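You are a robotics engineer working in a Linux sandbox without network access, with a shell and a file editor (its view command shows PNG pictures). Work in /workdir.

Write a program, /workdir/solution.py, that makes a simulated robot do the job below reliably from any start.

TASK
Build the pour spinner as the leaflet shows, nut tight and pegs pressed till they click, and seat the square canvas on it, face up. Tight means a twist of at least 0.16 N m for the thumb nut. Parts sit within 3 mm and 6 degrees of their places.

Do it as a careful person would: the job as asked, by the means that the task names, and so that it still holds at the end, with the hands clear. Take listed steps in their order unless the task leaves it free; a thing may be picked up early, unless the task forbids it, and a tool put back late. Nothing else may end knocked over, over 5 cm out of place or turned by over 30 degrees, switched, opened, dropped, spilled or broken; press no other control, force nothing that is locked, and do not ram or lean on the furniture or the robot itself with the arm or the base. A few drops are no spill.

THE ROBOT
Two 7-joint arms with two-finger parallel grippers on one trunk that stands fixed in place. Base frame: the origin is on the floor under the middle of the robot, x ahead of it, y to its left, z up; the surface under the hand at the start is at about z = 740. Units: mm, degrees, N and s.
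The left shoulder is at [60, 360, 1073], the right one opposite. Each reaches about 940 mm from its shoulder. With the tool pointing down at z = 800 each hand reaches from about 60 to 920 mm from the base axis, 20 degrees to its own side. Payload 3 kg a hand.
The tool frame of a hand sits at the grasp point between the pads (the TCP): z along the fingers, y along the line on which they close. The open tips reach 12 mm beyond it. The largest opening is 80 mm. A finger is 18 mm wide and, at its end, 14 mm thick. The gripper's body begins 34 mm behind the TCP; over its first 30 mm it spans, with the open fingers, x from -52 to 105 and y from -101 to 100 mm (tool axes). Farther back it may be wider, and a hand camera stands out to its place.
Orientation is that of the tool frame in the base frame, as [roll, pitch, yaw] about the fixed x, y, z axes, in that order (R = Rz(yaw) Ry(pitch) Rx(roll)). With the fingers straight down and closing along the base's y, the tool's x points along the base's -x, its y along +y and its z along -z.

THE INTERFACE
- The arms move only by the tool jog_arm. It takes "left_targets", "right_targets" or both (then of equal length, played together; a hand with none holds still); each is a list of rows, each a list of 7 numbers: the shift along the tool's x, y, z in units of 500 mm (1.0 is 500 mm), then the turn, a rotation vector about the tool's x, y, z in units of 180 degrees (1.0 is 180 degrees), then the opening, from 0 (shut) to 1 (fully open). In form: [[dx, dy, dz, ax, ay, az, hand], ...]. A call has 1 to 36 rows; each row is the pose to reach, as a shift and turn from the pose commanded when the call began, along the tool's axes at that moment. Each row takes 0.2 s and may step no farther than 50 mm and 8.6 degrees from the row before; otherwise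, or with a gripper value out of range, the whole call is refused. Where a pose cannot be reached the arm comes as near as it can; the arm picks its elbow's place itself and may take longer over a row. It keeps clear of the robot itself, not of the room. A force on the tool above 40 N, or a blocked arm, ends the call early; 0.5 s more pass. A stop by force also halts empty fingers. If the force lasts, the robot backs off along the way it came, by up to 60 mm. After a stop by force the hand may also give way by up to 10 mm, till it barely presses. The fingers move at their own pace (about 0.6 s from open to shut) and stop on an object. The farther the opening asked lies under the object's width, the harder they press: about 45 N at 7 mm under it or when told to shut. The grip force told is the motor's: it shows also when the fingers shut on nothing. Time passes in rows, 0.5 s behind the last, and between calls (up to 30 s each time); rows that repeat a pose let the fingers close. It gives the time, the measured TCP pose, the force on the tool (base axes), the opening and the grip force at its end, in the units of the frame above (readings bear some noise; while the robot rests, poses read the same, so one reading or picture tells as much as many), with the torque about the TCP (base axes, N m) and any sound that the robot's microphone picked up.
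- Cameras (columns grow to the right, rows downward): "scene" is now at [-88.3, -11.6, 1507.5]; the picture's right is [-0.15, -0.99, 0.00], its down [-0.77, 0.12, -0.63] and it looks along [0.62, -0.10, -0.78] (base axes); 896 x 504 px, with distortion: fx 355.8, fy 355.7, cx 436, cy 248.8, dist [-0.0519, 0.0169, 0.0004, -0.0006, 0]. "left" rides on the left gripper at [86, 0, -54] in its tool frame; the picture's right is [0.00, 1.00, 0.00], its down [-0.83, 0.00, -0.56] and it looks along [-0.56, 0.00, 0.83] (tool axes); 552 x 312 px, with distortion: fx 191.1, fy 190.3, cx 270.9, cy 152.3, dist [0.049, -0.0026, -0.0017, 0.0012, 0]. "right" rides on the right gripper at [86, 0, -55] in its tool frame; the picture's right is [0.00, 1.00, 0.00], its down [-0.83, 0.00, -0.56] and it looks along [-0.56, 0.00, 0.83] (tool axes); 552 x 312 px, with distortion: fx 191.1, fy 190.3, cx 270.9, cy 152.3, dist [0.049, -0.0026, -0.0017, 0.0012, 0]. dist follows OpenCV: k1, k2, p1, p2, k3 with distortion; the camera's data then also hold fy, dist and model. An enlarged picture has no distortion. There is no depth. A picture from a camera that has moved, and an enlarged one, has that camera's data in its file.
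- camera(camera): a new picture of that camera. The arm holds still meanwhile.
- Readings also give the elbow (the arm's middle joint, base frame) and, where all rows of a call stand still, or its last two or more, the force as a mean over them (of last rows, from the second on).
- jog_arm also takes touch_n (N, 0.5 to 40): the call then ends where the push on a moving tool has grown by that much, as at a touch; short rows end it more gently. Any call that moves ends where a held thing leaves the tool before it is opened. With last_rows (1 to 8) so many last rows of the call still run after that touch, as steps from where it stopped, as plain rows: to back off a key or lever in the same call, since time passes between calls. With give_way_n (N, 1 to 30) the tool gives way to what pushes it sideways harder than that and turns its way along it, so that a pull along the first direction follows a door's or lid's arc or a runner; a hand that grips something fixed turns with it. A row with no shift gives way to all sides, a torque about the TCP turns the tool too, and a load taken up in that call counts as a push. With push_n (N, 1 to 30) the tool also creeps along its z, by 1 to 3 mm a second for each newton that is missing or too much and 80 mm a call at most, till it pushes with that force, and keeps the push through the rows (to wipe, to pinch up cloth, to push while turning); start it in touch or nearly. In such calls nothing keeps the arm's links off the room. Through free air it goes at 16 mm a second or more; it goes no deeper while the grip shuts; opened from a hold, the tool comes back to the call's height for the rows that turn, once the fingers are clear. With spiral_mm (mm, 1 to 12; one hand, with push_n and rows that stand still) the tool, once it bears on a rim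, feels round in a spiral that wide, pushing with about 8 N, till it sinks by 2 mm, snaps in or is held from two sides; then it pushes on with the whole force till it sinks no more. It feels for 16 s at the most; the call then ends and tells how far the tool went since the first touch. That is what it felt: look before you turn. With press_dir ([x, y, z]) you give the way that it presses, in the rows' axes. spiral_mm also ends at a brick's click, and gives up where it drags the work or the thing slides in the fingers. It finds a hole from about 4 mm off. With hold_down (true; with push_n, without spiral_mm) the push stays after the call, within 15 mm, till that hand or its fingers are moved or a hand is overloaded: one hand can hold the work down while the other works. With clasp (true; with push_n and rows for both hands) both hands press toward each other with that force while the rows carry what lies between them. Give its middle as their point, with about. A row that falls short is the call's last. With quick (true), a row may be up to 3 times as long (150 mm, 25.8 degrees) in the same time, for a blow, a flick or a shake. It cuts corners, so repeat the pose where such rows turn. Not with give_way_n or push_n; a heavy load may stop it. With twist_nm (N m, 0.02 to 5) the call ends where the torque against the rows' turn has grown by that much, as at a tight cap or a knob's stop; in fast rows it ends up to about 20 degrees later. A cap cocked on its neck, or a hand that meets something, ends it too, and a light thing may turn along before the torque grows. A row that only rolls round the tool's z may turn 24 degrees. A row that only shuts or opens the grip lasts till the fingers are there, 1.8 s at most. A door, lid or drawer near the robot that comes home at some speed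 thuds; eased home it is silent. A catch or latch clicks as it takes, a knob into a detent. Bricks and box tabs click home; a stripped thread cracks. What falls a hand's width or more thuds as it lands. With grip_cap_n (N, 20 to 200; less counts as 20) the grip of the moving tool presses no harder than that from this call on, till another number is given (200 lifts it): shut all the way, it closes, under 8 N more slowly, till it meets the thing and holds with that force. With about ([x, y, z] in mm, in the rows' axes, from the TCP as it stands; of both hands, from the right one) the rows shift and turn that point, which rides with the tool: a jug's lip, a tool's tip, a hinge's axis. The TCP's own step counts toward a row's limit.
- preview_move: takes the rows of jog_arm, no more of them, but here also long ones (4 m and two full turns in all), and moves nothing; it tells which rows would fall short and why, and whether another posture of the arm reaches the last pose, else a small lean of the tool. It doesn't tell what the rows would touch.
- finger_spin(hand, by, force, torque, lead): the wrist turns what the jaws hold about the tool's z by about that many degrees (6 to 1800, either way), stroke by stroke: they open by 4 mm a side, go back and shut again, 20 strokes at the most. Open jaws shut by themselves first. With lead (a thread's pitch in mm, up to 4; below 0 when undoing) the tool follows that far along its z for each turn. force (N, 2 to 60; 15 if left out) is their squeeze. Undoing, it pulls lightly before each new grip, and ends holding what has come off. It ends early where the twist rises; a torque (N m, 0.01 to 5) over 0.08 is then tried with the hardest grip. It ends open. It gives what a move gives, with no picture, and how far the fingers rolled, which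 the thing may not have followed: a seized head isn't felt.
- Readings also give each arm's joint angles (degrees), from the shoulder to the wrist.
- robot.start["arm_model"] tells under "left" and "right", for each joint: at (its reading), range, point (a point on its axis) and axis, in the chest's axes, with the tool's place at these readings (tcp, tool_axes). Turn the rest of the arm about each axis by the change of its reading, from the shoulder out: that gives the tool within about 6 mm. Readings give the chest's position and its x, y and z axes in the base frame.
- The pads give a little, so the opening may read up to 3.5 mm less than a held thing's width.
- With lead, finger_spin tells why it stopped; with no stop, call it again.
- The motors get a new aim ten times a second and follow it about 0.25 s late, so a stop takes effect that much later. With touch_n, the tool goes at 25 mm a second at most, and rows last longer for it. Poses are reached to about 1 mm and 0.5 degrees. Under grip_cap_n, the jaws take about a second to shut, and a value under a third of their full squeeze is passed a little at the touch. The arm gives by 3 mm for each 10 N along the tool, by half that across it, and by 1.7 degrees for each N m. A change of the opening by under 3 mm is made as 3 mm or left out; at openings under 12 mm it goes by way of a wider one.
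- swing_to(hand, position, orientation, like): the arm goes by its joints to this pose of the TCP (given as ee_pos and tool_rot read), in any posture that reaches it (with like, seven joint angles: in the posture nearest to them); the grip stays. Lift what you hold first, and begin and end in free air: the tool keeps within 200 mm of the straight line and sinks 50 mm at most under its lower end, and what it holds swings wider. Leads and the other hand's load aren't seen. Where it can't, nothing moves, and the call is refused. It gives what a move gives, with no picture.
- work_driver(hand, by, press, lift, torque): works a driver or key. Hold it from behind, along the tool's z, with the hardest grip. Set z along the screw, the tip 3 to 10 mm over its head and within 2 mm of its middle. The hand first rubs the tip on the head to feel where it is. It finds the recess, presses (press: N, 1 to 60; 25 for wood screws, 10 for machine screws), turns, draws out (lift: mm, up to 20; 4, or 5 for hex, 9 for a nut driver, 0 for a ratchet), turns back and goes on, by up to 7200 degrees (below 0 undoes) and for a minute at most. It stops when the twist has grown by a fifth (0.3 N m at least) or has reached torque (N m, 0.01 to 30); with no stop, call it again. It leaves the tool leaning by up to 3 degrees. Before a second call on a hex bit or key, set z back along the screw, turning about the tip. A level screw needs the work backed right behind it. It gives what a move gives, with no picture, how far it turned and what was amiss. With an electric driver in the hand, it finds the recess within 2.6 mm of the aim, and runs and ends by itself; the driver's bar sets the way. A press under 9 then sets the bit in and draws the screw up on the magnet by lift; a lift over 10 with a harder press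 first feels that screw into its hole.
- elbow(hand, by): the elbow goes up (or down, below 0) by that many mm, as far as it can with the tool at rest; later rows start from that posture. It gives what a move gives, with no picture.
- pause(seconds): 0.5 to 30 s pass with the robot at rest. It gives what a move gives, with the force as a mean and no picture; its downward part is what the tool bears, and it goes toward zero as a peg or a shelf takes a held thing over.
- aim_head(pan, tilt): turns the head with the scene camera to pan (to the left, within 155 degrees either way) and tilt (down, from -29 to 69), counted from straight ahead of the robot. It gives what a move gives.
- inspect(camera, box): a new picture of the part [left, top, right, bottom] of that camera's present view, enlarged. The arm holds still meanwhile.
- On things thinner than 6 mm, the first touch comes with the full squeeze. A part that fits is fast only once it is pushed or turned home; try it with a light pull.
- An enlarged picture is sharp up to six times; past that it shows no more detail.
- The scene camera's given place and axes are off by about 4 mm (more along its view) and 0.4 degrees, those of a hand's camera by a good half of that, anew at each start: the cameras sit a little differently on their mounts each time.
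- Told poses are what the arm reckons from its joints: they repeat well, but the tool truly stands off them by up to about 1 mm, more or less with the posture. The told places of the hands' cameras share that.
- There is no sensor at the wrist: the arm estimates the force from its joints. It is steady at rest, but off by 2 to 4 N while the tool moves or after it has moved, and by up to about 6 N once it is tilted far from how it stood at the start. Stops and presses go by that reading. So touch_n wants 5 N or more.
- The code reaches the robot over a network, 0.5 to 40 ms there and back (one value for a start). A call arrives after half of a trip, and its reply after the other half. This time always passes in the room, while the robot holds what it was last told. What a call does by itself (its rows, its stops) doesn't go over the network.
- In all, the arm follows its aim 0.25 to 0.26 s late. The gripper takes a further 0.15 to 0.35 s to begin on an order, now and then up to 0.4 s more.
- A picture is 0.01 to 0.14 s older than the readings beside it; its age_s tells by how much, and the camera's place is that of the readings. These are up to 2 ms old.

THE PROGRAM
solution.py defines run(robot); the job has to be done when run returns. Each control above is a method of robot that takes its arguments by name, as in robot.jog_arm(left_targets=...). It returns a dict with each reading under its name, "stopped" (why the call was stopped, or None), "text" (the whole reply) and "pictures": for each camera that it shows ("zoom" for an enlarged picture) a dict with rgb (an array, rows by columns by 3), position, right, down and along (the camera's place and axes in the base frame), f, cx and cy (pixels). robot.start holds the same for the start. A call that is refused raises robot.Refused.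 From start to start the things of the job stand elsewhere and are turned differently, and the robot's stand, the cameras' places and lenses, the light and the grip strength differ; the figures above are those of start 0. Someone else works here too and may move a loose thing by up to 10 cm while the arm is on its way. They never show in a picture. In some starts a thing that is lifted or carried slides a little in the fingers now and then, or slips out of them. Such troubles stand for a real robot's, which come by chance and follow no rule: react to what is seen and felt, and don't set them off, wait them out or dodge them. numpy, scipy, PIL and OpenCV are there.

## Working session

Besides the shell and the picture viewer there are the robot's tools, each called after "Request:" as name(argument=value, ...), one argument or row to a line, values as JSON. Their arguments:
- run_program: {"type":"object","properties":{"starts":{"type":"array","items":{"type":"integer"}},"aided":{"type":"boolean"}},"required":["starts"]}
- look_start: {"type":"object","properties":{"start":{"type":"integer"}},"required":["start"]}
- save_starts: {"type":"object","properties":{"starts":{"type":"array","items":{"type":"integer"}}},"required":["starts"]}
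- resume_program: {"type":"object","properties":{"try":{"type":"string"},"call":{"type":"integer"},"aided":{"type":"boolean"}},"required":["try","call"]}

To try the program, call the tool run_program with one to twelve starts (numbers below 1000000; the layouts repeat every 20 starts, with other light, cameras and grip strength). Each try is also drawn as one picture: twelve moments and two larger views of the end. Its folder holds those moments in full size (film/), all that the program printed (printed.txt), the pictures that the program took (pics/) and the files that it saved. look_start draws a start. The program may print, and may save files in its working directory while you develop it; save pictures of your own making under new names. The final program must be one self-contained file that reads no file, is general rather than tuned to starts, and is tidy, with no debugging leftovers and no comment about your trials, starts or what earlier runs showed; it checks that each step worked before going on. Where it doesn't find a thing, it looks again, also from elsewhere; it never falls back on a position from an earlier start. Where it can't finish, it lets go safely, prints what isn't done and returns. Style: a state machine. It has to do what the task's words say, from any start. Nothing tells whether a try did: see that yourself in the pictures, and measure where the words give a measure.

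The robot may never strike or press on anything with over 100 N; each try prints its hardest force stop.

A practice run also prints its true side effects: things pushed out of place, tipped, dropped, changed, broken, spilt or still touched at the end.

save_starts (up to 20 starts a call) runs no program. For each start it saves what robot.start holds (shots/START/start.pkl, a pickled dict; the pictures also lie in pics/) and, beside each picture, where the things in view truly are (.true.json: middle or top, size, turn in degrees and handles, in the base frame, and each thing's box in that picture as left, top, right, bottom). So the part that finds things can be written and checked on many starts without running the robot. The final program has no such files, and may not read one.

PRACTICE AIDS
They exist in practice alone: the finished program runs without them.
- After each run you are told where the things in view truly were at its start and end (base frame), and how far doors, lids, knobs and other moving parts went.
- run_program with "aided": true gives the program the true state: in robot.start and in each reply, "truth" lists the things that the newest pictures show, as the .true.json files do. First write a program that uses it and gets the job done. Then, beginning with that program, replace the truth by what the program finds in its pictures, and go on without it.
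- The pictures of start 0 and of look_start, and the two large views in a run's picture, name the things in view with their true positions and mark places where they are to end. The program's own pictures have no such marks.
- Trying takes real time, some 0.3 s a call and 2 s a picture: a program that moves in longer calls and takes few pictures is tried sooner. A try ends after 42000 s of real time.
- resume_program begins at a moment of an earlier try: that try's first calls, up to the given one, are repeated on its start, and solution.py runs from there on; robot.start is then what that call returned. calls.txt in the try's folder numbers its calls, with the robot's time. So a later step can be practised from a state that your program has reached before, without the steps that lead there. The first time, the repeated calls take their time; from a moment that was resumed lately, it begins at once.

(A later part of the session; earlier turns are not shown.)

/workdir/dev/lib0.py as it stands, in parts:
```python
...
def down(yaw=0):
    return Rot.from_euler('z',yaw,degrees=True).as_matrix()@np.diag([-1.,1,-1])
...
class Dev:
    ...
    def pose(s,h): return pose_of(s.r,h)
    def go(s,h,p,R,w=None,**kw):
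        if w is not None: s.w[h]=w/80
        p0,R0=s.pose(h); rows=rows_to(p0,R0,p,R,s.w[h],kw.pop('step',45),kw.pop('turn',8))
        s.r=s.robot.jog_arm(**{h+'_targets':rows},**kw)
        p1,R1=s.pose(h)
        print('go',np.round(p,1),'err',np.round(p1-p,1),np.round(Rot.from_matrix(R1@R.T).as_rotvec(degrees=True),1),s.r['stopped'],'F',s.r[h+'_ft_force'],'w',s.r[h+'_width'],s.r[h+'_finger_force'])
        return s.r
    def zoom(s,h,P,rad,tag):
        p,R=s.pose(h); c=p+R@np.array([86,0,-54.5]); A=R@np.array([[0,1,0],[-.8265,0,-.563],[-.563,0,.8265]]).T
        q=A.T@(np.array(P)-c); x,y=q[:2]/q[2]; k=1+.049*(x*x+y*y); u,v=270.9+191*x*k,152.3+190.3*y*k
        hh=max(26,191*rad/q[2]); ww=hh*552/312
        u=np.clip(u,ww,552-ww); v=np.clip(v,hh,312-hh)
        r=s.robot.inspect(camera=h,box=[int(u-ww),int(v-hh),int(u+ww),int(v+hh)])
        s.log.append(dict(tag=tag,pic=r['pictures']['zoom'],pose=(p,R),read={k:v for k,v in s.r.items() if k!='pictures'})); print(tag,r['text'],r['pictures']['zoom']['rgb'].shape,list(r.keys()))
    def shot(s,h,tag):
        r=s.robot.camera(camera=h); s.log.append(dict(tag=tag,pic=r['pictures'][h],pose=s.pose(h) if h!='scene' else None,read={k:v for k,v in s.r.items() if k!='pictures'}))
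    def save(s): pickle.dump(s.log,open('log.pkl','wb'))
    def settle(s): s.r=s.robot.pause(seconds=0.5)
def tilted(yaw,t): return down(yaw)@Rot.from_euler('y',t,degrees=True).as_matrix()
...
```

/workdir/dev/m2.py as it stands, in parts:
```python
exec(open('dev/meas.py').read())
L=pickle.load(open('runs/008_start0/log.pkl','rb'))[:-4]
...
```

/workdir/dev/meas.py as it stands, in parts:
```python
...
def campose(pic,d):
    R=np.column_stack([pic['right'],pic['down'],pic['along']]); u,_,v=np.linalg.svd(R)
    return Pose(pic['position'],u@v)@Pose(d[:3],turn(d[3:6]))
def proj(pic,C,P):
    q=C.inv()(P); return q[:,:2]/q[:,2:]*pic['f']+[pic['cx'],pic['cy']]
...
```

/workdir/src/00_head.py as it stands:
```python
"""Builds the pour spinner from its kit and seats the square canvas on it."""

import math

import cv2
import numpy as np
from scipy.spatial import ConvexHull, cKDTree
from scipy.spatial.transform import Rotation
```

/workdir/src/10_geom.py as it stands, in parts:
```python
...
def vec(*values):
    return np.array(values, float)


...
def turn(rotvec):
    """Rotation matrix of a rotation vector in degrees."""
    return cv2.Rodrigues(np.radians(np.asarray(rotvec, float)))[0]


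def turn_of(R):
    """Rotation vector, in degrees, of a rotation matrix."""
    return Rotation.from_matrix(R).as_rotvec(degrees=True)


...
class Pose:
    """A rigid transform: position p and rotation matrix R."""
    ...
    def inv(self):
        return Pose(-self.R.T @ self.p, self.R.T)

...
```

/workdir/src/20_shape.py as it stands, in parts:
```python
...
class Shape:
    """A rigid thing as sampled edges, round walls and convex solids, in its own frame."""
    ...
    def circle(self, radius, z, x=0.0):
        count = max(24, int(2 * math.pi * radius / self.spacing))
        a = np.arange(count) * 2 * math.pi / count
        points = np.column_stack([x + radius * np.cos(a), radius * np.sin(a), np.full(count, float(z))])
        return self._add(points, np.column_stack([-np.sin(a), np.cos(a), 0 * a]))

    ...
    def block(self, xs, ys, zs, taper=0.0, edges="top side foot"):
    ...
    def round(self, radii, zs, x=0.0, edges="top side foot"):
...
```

View /workdir/pics/m.png

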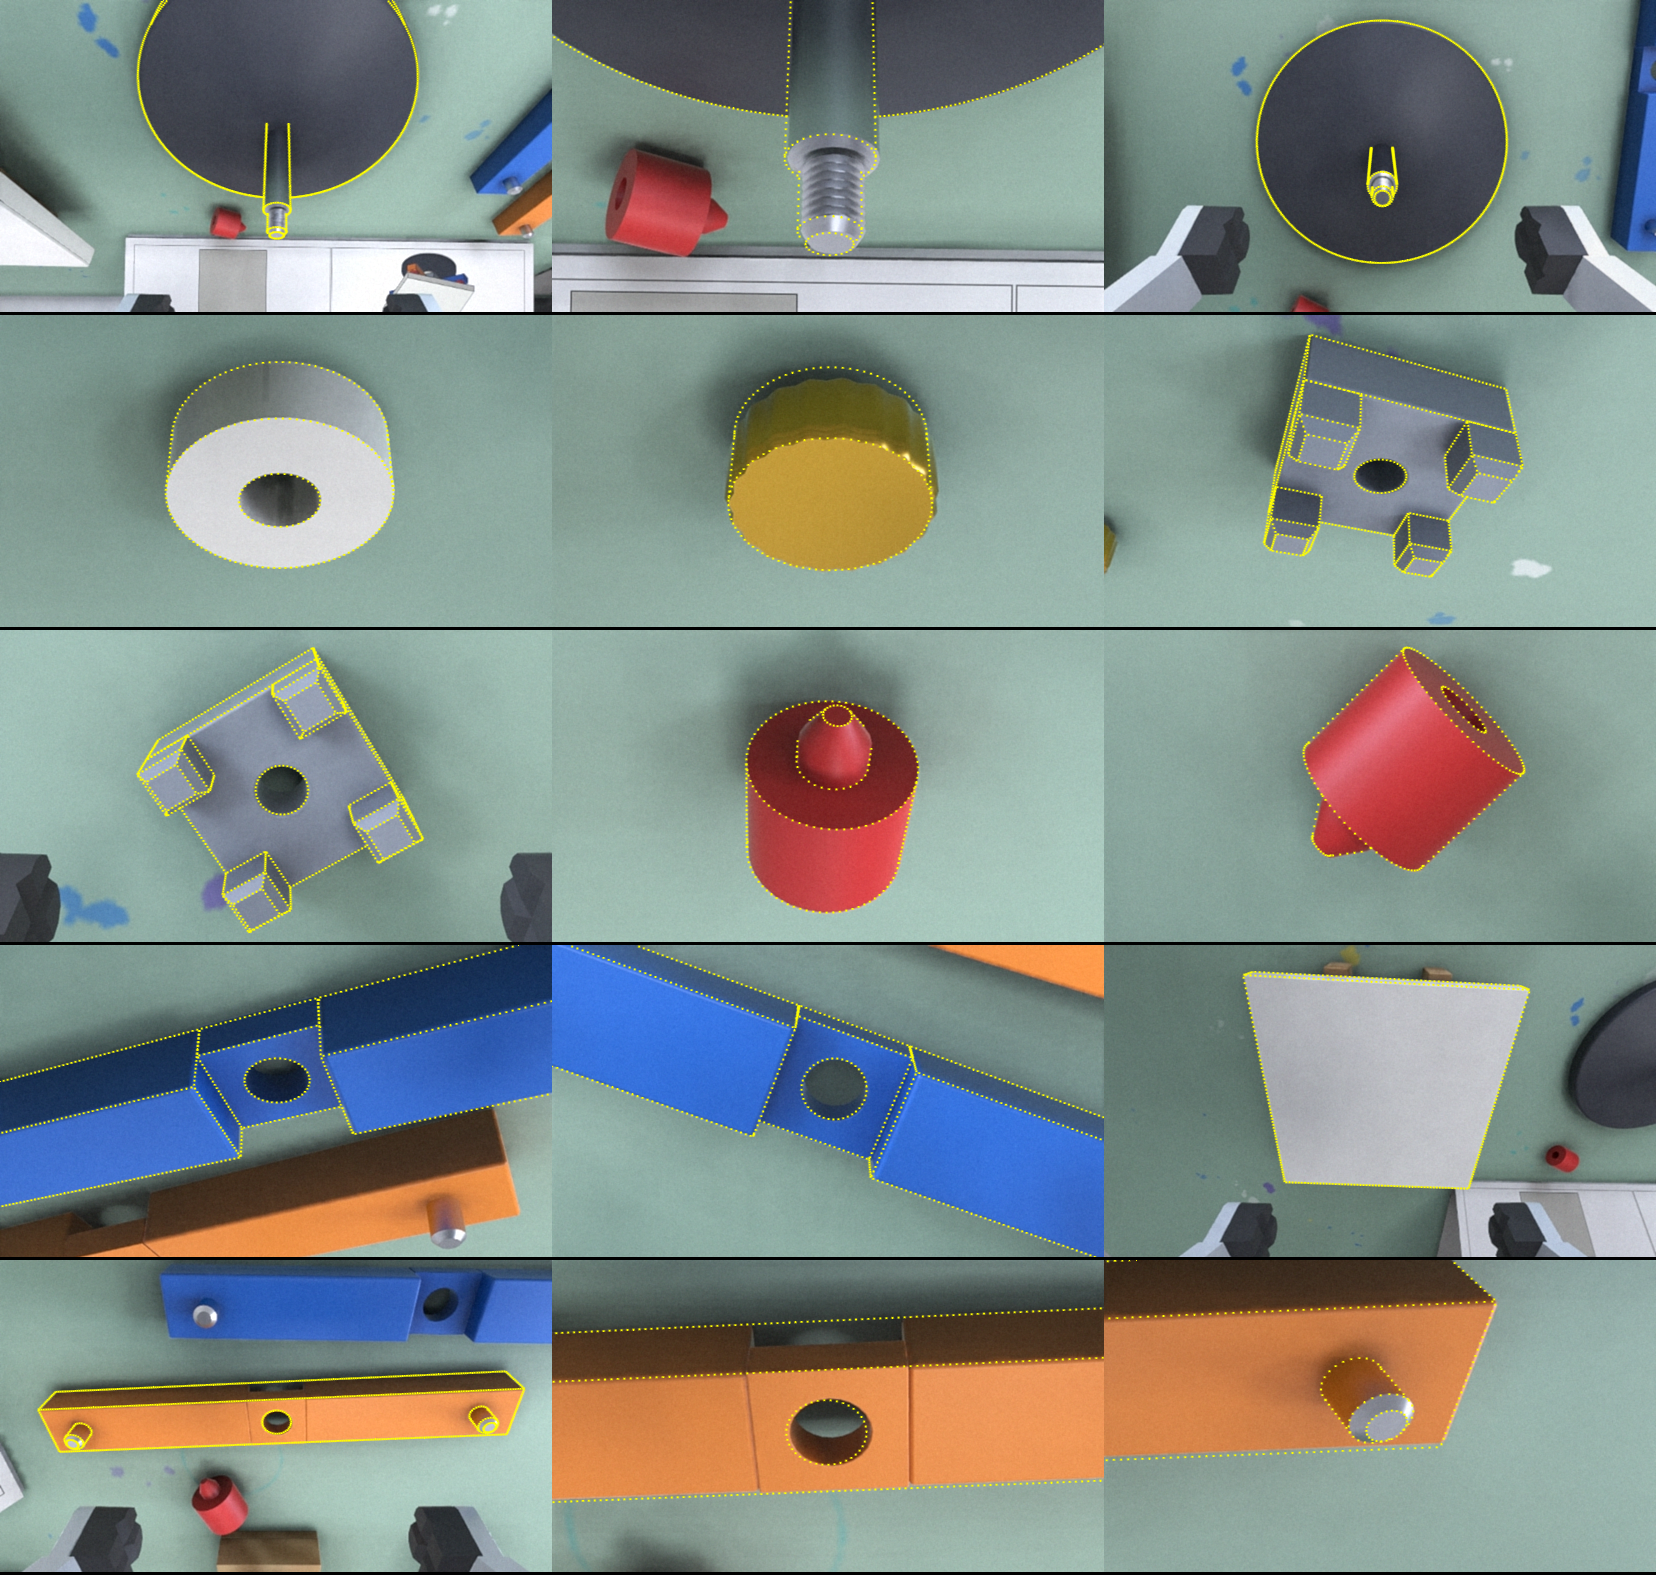

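```bash
cd /workdir; cat dev/lib0.py > solution.py; cat >> solution.py <<'EOF'
def run(robot):
    d=Dev(robot); h='right'
    def t(r): print('\n'.join(l for l in r['text'].split('\n') if not l.startswith(('left','chest','head'))))
    box=np.array([[x,y,z] for x in(-52,105) for y in(-101,101) for z in(-34,-64)]+[[x,y,12] for x in(-9,9) for y in(-54,54)])
    def probe(tag,xy,R,w,show=False):
        z=740-(box@R.T)[:,2].min()+8
        p,R0=d.pose(h); zz=max(z,p[2])+25
        d.go(h,[*p[:2],zz],R0,w); d.go(h,[*xy,zz],R); d.go(h,[*xy,z],R)
        r=d.go(h,[*xy,z-35],R,touch_n=5,step=2)
        if show: t(r)
        print('PROBE',tag,w,'height',round(r[h+'_ee_pos'][2]-740.6,1),'box',round(z-748,1),r[h+'_ft_force'],r[h+'_moment'],r[h+'_joint angles'],r['stopped'])
    d.go(h,[400,-530,900],down(0))
    probe('flat',[400,-530],down(0),80,True); probe('flat',[400,-530],down(0),24)
    for a in (15,25,35,-20,-35,-45,-55,-65): probe(f'y{a}',[400,-530],tilted(90,a),24)
    for a in (30,45,50,60,75,85):
        probe(f'x{a}',[400,-500],Rot.from_euler('x',a,degrees=True).as_matrix()@down(0),80)
    probe(f'x{a}',[400,-500],Rot.from_euler('x',a,degrees=True).as_matrix()@down(0),16)
    d.go(h,[400,-500,950],Rot.from_euler('x',a,degrees=True).as_matrix()@down(0),80)
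    d.go(h,[450,-150,1000],down(0))
    d.go('left',[450,130,1080],tilted(-90,-50)); d.settle(); d.zoom('left',[450,-150,1080],130,'side')
    d.go(h,[450,-150,1000],down(90)); d.settle(); d.zoom('left',[450,-150,1050],90,'side')
    d.save()
EOF
```

```text
(no output)
```

Request:
run_program(
  starts=[0],
  aided=true,
)

```text
start 0: the program ran to its end; ended at 102 s after 77 calls; force stops 0; side effects: none; picture: runs/009_start0/film.png
truly, at the start (base frame, mm): thrust ring middle [392.0, 100.0, 746.0], turned 77.0 degrees; slotted hub middle [373.0, -226.0, 754.0], turned 141.0 degrees; blue spinner arm middle [567.0, 65.0, 753.0], turned -1.0 degrees; orange spinner arm middle [630.0, 115.0, 753.0], turned 3.0 degrees; square canvas middle [630.0, -332.0, 783.0], turned -93.0 degrees; thumb nut middle [488.0, -221.0, 747.0], turned -94.0 degrees; canvas peg middle [662.0, 168.0, 752.0], turned 112.0 degrees; canvas peg middle [356.0, -45.0, 752.0], turned 66.0 degrees; canvas peg middle [722.0, -133.0, 752.0], turned -120.0 degrees; canvas peg middle [461.0, -343.0, 752.0], turned 35.0 degrees; long whisk middle [635.0, 233.0, 841.0], turned -90.0 degrees; canvas rest middle [630.0, -332.0, 757.0], turned -93.0 degrees; red-tipped battery middle [635.0, 285.0, 771.0], turned -90.0 degrees; whisk holder middle [635.0, 280.0, 814.0], turned -90.0 degrees; battery cap middle [510.0, 235.0, 752.0], turned -90.0 degrees; red-tipped battery middle [635.0, 330.0, 771.0], turned -90.0 degrees
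truly, at the end (base frame, mm): thrust ring middle [392.0, 100.0, 746.0], turned 77.0 degrees; slotted hub middle [373.0, -226.0, 754.0], turned 141.0 degrees; blue spinner arm middle [567.0, 65.0, 753.0], turned -1.0 degrees; orange spinner arm middle [630.0, 115.0, 753.0], turned 3.0 degrees; square canvas middle [630.0, -332.0, 783.0], turned -93.0 degrees; thumb nut middle [488.0, -221.0, 747.0], turned -94.0 degrees; canvas peg middle [662.0, 168.0, 752.0], turned 112.0 degrees; canvas peg middle [356.0, -45.0, 752.0], turned 66.0 degrees; canvas peg middle [722.0, -133.0, 752.0], turned -120.0 degrees; canvas peg middle [461.0, -343.0, 752.0], turned 35.0 degrees; spinner base middle [610.0, -90.0, 780.0], turned -90.0 degrees; long whisk middle [635.0, 233.0, 841.0], turned -90.0 degrees; battery cap middle [510.0, 235.0, 752.0], turned -90.0 degrees; canvas rest middle [630.0, -332.0, 757.0], turned -93.0 degrees; green mixing beaker middle [510.0, 320.0, 779.0], turned -90.0 degrees; red-tipped battery middle [635.0, 285.0, 771.0], turned -90.0 degrees
0.3] stopped in row 7 (right hand): the force on the tool changed by as much as was asked; the commanded pose now lies on the row's line, as far along as the tool got
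go [ 400.  -500.2  870.7] err [0.  0.4 0. ] [-0.1  0.1  0. ] None F [0.2, 2.2, 1.5] w 79.8 0.0
go [ 400.  -500.   870.7] err [-0.2  0.3  0.5] [ 0.2 -0.2 -0.1] None F [-0.4, 1.7, 3.9] w 79.8 0.1
go [ 400.  -500.   845.7] err [-0.2 -0.5 -0.7] [-0.2  0.4 -0.2] None F [-1.7, 2.8, 4.0] w 79.8 0.1
go [ 400.  -500.   810.7] err [-0.1 -0.1 25.5] [-0.3  0.4 -0.2] stopped in row 7 (right hand): the force on the tool changed by as much as was asked; the commanded pose now lies on the row's line, as far along as the tool got F [-0.6, 4.3, 4.7] w 79.8 0.1
PROBE x85 80 height 95.6 box 97.7 [-0.6, 4.3, 4.7] [-0.26, 0.24, 0.5] [-63.6, 38.7, 16.5, 123.9, 37.5, 92.9, -70.1] stopped in row 7 (right hand): the force on the tool changed by as much as was asked; the commanded pose now lies on the row's line, as far along as the tool got
go [ 399.9 -500.1  870.7] err [ 0.  -0.4 -0.4] [ 0.1 -0.2 -0. ] None F [-1.4, 3.1, 3.5] w 16.1 0.1
go [ 400.  -500.   870.7] err [-0.2  0.1  0. ] [0.3 0.2 0.3] None F [-1.1, 2.3, 2.9] w 16.1 0.1
go [ 400.  -500.   845.7] err [-0.3 -0.4 -0.2] [-0.2 -0.3 -0.2] None F [-1.3, 3.0, 4.8] w 16.1 0.1
go [ 400.  -500.   810.7] err [-0.1  0.4 25.6] [-0.3 -0.2 -0.2] stopped in row 7 (right hand): the force on the tool changed by as much as was asked; the commanded pose now lies on the row's line, as far along as the tool got F [-0.8, 3.2, 2.6] w 16.1 0.1
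PROBE x85 16 height 95.7 box 97.7 [-0.8, 3.2, 2.6] [-0.1, 0.08, 0.49] [-63.5, 38.6, 16.4, 124.0, 37.7, 92.9, -70.8] stopped in row 7 (right hand): the force on the tool changed by as much as was asked; the commanded pose now lies on the row's line, as far along as the tool got
go [ 400 -500  950] err [ 0.  -0.6  0. ] [-0.2 -0.1  0.1] None F [-0.3, 2.4, 2.9] w 79.8 0.0
go [ 450 -150 1000] err [ 0.7 -1.   1.6] [ 0.3 -0.1 -0.3] None F [-0.6, -1.2, 0.1] w 79.8 0.0
go [ 450  130 1080] err [ 0.  -0.2 -0.4] [-0.1 -0.1 -0.2] None F [2.1, 2.0, 0.2] w 80.1 0.2
side 2.36 times; it has an f, cx and cy of its own (315, 552, 3) ['stopped', 'text', '2.36 times; it has an f, cx and cy of its own', 'truth', 'pictures']
go [ 450 -150 1000] err [0.  0.  0.2] [-0.2  0.2  0.1] None F [0.1, 0.0, 0.2] w 79.8 0.1
side 3.42 times; it has an f, cx and cy of its own (315, 552, 3) ['stopped', 'text', '3.42 times; it has an f, cx and cy of its own', 'truth', 'pictures']
```

```bash
cd /workdir; grep -v '^go\|^side' runs/009_start0/printed.txt | cut -c1-170; python3 - <<'EOF'
exec(open('dev/meas.py').read())
L=pickle.load(open('runs/009_start0/log.pkl','rb')); out=[]
for l,ax in zip(L,(0,1)):
    r=l['read']; T=Pose(r['right_ee_pos'],Rotation.from_euler('xyz',r['right_tool_rot'],degrees=True).as_matrix())
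    u,v=np.meshgrid(np.arange(-130,130,1/3),np.arange(-200,30,1/3)); P=np.zeros(u.shape+(3,)); P[...,ax]=u; P[...,2]=v
    uv=proj(l['pic'],campose(l['pic'],np.zeros(6)),T(P.reshape(-1,3))).reshape(*u.shape,2).astype(np.float32)
    im=cv2.remap(l['pic']['rgb'][...,::-1].copy(),uv,None,cv2.INTER_CUBIC)
    for a in range(-120,130,20):
        cv2.putText(im,str(a),((a+130)*3-10,12),0,.4,(0,0,255))
        for b in range(-200,30,20): cv2.circle(im,((a+130)*3,(b+200)*3),1,(0,0,255),-1); cv2.putText(im,str(b),(0,(b+200)*3),0,.4,(0,0,255))
    out.append(im)
cv2.imwrite('pics/m.png',np.hstack(out))
EOF
```

```text
t: 6.4
right_ee_pos: [400.7, -529.8, 752.6]
right_tool_rot: [179.9, -0.2, 179.9]
right_ft_force: [-0.5, 0.6, 0.2]
right_moment: [-0.09, -0.05, 0.09]
right_width: 80.1
right_finger_force: 0.0
right_joint angles: [-17.5, 21.2, -4.1, 155.2, 21.3, 4.1, -42.4]
right_elbow: [240.0, -423.2, 1337.8]
right joints allow a turn about the tool's z of: [200.0, -230.0]
stopped in row 6 (right hand): the force on the tool changed by as much as was asked; the commanded pose now lies on the row's line, as far along as the tool got
PROBE flat 80 height 12.0 box 12.0 [-0.5, 0.6, 0.2] [-0.09, -0.05, 0.09] [-17.5, 21.2, -4.1, 155.2, 21.3, 4.1, -42.4] stopped in row 6 (right hand): the force on the tool
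PROBE flat 24 height 12.2 box 12.0 [-1.2, -0.6, 0.0] [0.05, -0.08, 0.22] [-17.5, 21.2, -4.1, 155.2, 21.6, 4.0, -43.0] stopped in row 6 (right hand): the force on the tool
PROBE y15 24 height 13.8 box 13.9 [0.9, -0.1, 0.1] [-0.04, 0.11, 0.23] [11.4, 26.6, -38.2, 155.2, -44.8, -3.5, -68.0] stopped in row 6 (right hand): the force on the tool
PROBE y25 24 height 14.4 box 14.7 [-0.4, -0.8, -0.6] [-0.1, -0.06, 0.15] [33.6, 36.3, -55.0, 154.2, -55.6, -5.7, -48.0] stopped in row 6 (right hand): the force on the to
PROBE y35 24 height 14.5 box 15.0 [-0.3, -1.1, 0.0] [-0.12, -0.04, 0.11] [47.4, 46.1, -61.4, 153.8, -57.7, -5.4, -35.9] stopped in row 6 (right hand): the force on the to
PROBE y-20 24 height 14.3 box 14.4 [-0.8, 1.0, 0.6] [-0.16, -0.11, 0.36] [-59.5, 23.6, 26.5, 149.8, 17.6, 20.9, -140.6] stopped in row 6 (right hand): the force on the to
PROBE y-35 24 height 14.9 box 32.4 [0.0, 1.1, 2.5] [-0.14, 0.05, 0.48] [-66.0, 28.2, 27.8, 142.2, 23.1, 37.7, -150.1] stopped in row 15 (right hand): the force on the too
PROBE y-45 24 height 32.1 box 50.2 [0.0, 0.8, 2.3] [-0.14, 0.01, 0.54] [-69.0, 29.2, 27.9, 138.1, 25.6, 49.9, -153.3] stopped in row 15 (right hand): the force on the too
PROBE y-55 24 height 49.9 box 66.5 [-0.9, 1.5, 2.7] [-0.17, -0.02, 0.51] [-71.4, 31.5, 27.3, 133.4, 27.1, 62.0, -154.6] stopped in row 14 (right hand): the force on the t
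PROBE y-65 24 height 69.4 box 80.8 [-1.1, 1.6, 3.4] [-0.2, 0.05, 0.59] [-73.2, 34.5, 26.9, 128.6, 28.0, 73.5, -155.4] stopped in row 12 (right hand): the force on the too
PROBE x30 80 height 37.2 box 37.4 [-0.6, 0.4, 1.1] [0.04, -0.12, 0.22] [-53.4, 19.1, 22.4, 148.5, 32.9, 34.7, -61.8] stopped in row 6 (right hand): the force on the tool 
PROBE x45 80 height 46.6 box 47.4 [-0.5, 1.5, 3.3] [-0.23, -0.01, 0.45] [-57.2, 23.1, 20.3, 141.8, 35.2, 51.5, -67.6] stopped in row 6 (right hand): the force on the tool
PROBE x50 80 height 49.0 box 55.5 [-0.9, 1.6, 4.6] [-0.36, -0.02, 0.49] [-58.0, 25.2, 19.3, 139.3, 35.7, 56.9, -68.8] stopped in row 10 (right hand): the force on the too
PROBE x60 80 height 64.8 box 70.5 [-0.3, 2.2, 4.0] [-0.33, 0.29, 0.49] [-59.7, 27.9, 17.9, 134.8, 36.0, 68.3, -69.2] stopped in row 9 (right hand): the force on the tool 
PROBE x75 80 height 85.5 box 88.8 [-1.1, 2.6, 4.0] [-0.28, 0.13, 0.45] [-62.2, 34.0, 16.9, 127.9, 36.5, 84.1, -70.3] stopped in row 7 (right hand): the force on the tool 
PROBE x85 80 height 95.6 box 97.7 [-0.6, 4.3, 4.7] [-0.26, 0.24, 0.5] [-63.6, 38.7, 16.5, 123.9, 37.5, 92.9, -70.1] stopped in row 7 (right hand): the force on the tool c
PROBE x85 16 height 95.7 box 97.7 [-0.8, 3.2, 2.6] [-0.1, 0.08, 0.49] [-63.5, 38.6, 16.4, 124.0, 37.7, 92.9, -70.8] stopped in row 7 (right hand): the force on the tool c
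```

View /workdir/pics/m.png

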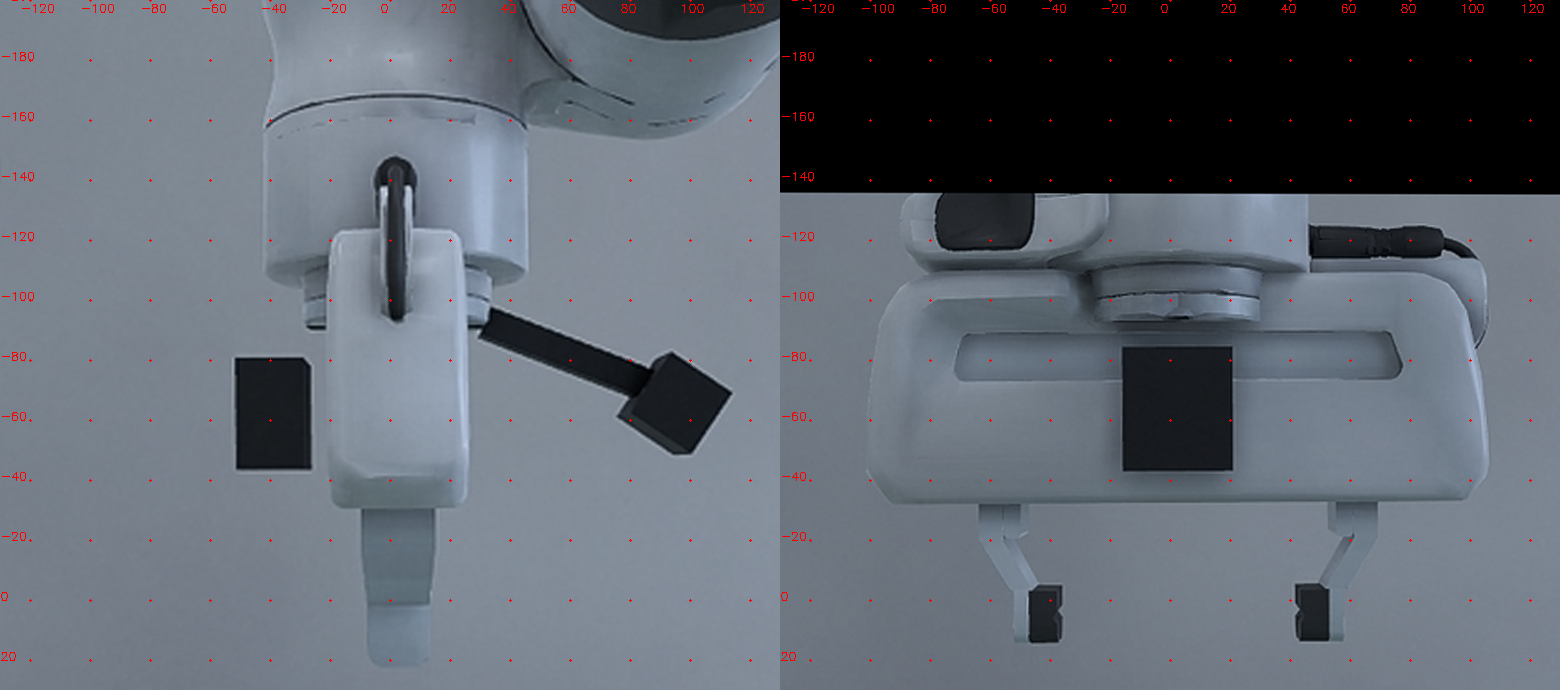

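```bash
cd /workdir
cat > src/25_kit.py <<'EOF'
# ------------------------------------------------------------------ the kit (mm)

DISC_TOP, RING_TOP, HUB_FLOOR, CROSS_TOP = 12.0, 24.0, 40.0, 56.0
SPINDLE_SHOULDER, SPINDLE_TOP = 68.4, 81.0
STUD_REACH, STUD_HEIGHT, PEG_BODY = 88.5, 10.0, 20.0
REST_TOP, REST_HALF_WIDTH, CANVAS_HALF, CANVAS_THICKNESS = 35.0, 43.0, 90.0, 16.0


def base_shape():
    shape = Shape(1.5).round((70, 70), (0, DISC_TOP))
    shape.spacing = 0.6
    shape.round((6, 6), (DISC_TOP, SPINDLE_SHOULDER), edges="top side")
    shape.round((4, 4), (SPINDLE_SHOULDER, 79.2), edges="top side")
    return shape.round((4, 3), (79.2, SPINDLE_TOP), edges="top")


def hub_shape():
    shape = Shape(1).block((-25, 25), (-25, 25), (0, 15.8)).circle(6.7, 15.8).circle(6.7, 0)
    for x, y in ((1, 1), (1, -1), (-1, 1), (-1, -1)):
        xs, ys = (12.5 * x, 25 * x), (12.5 * y, 25 * y)
        shape.block(xs, ys, (15, 26), edges="top side").block(xs, ys, (26, 29), 2, "top side")
    return shape


def arm_shape(bridge):
    shape = Shape(1.5).block((-12.4, 12.4), (-12, 12), bridge)
    for side in (-1, 1):
        shape.block((12.4 * side, 104 * side), (-12, 12), (0, 15.8))
    shape.spacing = 0.8
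    for x in (-STUD_REACH, STUD_REACH):
        shape.round((4, 4), (15.8, 24.5), x, "top side").round((4, 2.5), (24.5, 26), x, "top")
    return shape.circle(6.6, bridge[0]).circle(6.6, bridge[1])


def peg_shape():
    shape = Shape(0.8).round((12, 12), (0, PEG_BODY)).circle(4.4, 0)
    shape.round((5, 5), (PEG_BODY, 24.2), edges="side foot")
    return shape.round((5, 2), (24.2, 29), edges="side top")


def rest_shape():
    shape = Shape(3)
    for side in (-1, 1):
        shape.block((-95, 95), (27 * side, REST_HALF_WIDTH * side), (0, REST_TOP))
    return shape


SHAPES = {
    "base": base_shape(),
    "ring": Shape(0.8).round((18, 18), (0, 12)).circle(6.5, 12).circle(6.5, 0),
    "hub": hub_shape(),
    "blue arm": arm_shape((0, 7.7)),
    "orange arm": arm_shape((8.2, 15.8)),
    "nut": Shape(0.8).round((14.5, 14.5), (0, 14)),
    "peg": peg_shape(),
    "canvas": Shape(3).block((-CANVAS_HALF, CANVAS_HALF), (-CANVAS_HALF, CANVAS_HALF), (0, CANVAS_THICKNESS)),
    "rest": rest_shape(),
}


def finger_boxes(opening):
    """The two fingers as boxes (x, y and z ranges) in the tool frame."""
    boxes = []
    for side in (-1, 1):
        for width, inner, outer, zs in ((9, 0, 14, (-6, 12)), (10, 8, 20, (-14, -6)), (11, 12, 26, (-34, -14))):
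            boxes.append(((-width, width), sorted((side * (opening / 2 + inner), side * (opening / 2 + outer))), zs))
    return boxes


HAND_BOXES = [
    ((-20, 20), (-94, 94), (-40, -34)), ((-21, 21), (-100, 100), (-125, -40)),
    ((-52, -28), (-17, 17), (-80, -45)), ((78, 98), (-15, 15), (-82, -51)),
    ((30, 110), (-15, 15), (-96, -62)), ((-45, 45), (-45, 45), (-290, -105)),
]


EOF
cat > src/40_view.py <<'EOF'
# ------------------------------------------------------------------ pictures

def camera_pose(picture):
    axes = np.column_stack([picture["right"], picture["down"], picture["along"]])
    return Pose(picture["position"], turn(turn_of(axes)))


class View:
    """A picture with its camera; cover is a shape, in the base frame, that blocks part of the sight."""

    def __init__(self, picture, pose=None, bench_tint=None, cover=None):
        self.picture = picture
        self.rgb = np.asarray(picture["rgb"])
        self.height, self.width = self.rgb.shape[:2]
        self.pose = pose or camera_pose(picture)
        self.bench_tint = bench_tint
        self.cover = cover or Shape()

    def project(self, points):
        q = self.pose.inv()(points)
        depth = np.maximum(q[..., 2], 1e-3)
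        x, y = (q[..., 0] / depth).clip(-2.5, 2.5), (q[..., 1] / depth).clip(-2.5, 2.5)
        if self.picture.get("dist") is not None:
            k1, k2, p1, p2, k3 = self.picture["dist"]
            r2 = np.minimum(x * x + y * y, 4)
            gain = 1 + r2 * (k1 + r2 * (k2 + r2 * k3))
            x, y = (x * gain + 2 * p1 * x * y + p2 * (r2 + 2 * x * x),
                    y * gain + p1 * (r2 + 2 * y * y) + 2 * p2 * x * y)
        f = self.picture["f"]
        return np.stack([x * f + self.picture["cx"], y * self.picture.get("fy", f) + self.picture["cy"]], -1)

    def inside(self, uv, border=2):
        u, v = uv[..., 0], uv[..., 1]
        return (u >= border) & (v >= border) & (u < self.width - 1 - border) & (v < self.height - 1 - border)

    def scale(self, point):
        """Pixels per mm at a point."""
        return self.picture["f"] / max(self.pose.inv()(point)[2], 20)

    def box(self, points, margin):
        """The box to enlarge so as to show the points with a margin in mm."""
        uv = self.project(points).clip(0, (self.width, self.height))
        size = vec(self.width, self.height)
        extent = np.ptp(uv, axis=0) + 2 * margin * self.scale(np.mean(points, axis=0))
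        half = size * np.clip((extent / size).max(), 1 / 6, 0.95) / 2
        middle = np.clip((uv.min(0) + uv.max(0)) / 2, half, size - half)
        return [int(value) for value in (*(middle - half), *(middle + half))]

    @staticmethod
    def sample(image, uv):
        return cv2.remap(image, uv.astype(np.float32), None, cv2.INTER_LINEAR, borderMode=cv2.BORDER_REPLICATE)

    @cached_property
    def smooth(self):
        return cv2.GaussianBlur(self.rgb.astype(np.float32), (0, 0), 0.9)

    @cached_property
    def tint(self):
        """Per pixel: green against magenta, red against blue, and the log of the brightness."""
        r, g, b = np.moveaxis(np.log(self.smooth + 8), -1, 0)
        return np.dstack([g - (r + b) / 2, r - b, (r + g + b) / 3])


EOF
sed -i 's/^import math$/import math\nfrom functools import cached_property/' src/00_head.py
cat src/00_head.py src/10_geom.py src/20_shape.py src/40_view.py dev/lib0.py > solution.py; cat >> solution.py <<'EOF'
def run(robot):
    d=Dev(robot)
    d.go('left',[350,500,1080],down(0)); d.go('right',[350,-520,1080],down(0)); d.settle(); d.shot('scene','scene')
    v=View(d.log[-1]['pic']); X,Y=np.meshgrid(np.arange(250,900,2.),np.arange(-600,400,2.),indexing='ij'); P=np.dstack([X,Y,X*0+752])
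    t=v.sample(v.tint,v.project(P))[...,2]; k=np.hypot(*np.mgrid[-42:43,-42:43])*2; K=((k>74)&(k<84))/((k>74)&(k<84)).sum()-(k<66)/(k<66).sum()
    s=cv2.filter2D(t,-1,K); B=P.reshape(-1,3)[s.argmax()]*[1,1,0]; print('BASE',B,s.max())
    r=robot.inspect(camera='scene',box=v.box(np.array([B+[x,y,740] for x in(-330,200) for y in(-420,330)]),0)); d.log.append(dict(tag='scenezoom',pic=r['pictures']['zoom'],B=B))
    for h,x,y,yaw in (('left',-120,330,0),('left',60,260,-60),('right',-60,-250,0),('right',0,0,20)):
        if h=='right' and y<0: d.go('left',[350,500,1080],down(0))
        d.go(h,B+[x,y,1060],tilted(yaw,20)); d.settle(); d.shot(h,h)
    d.save()
EOF
```

```text
(no output)
```

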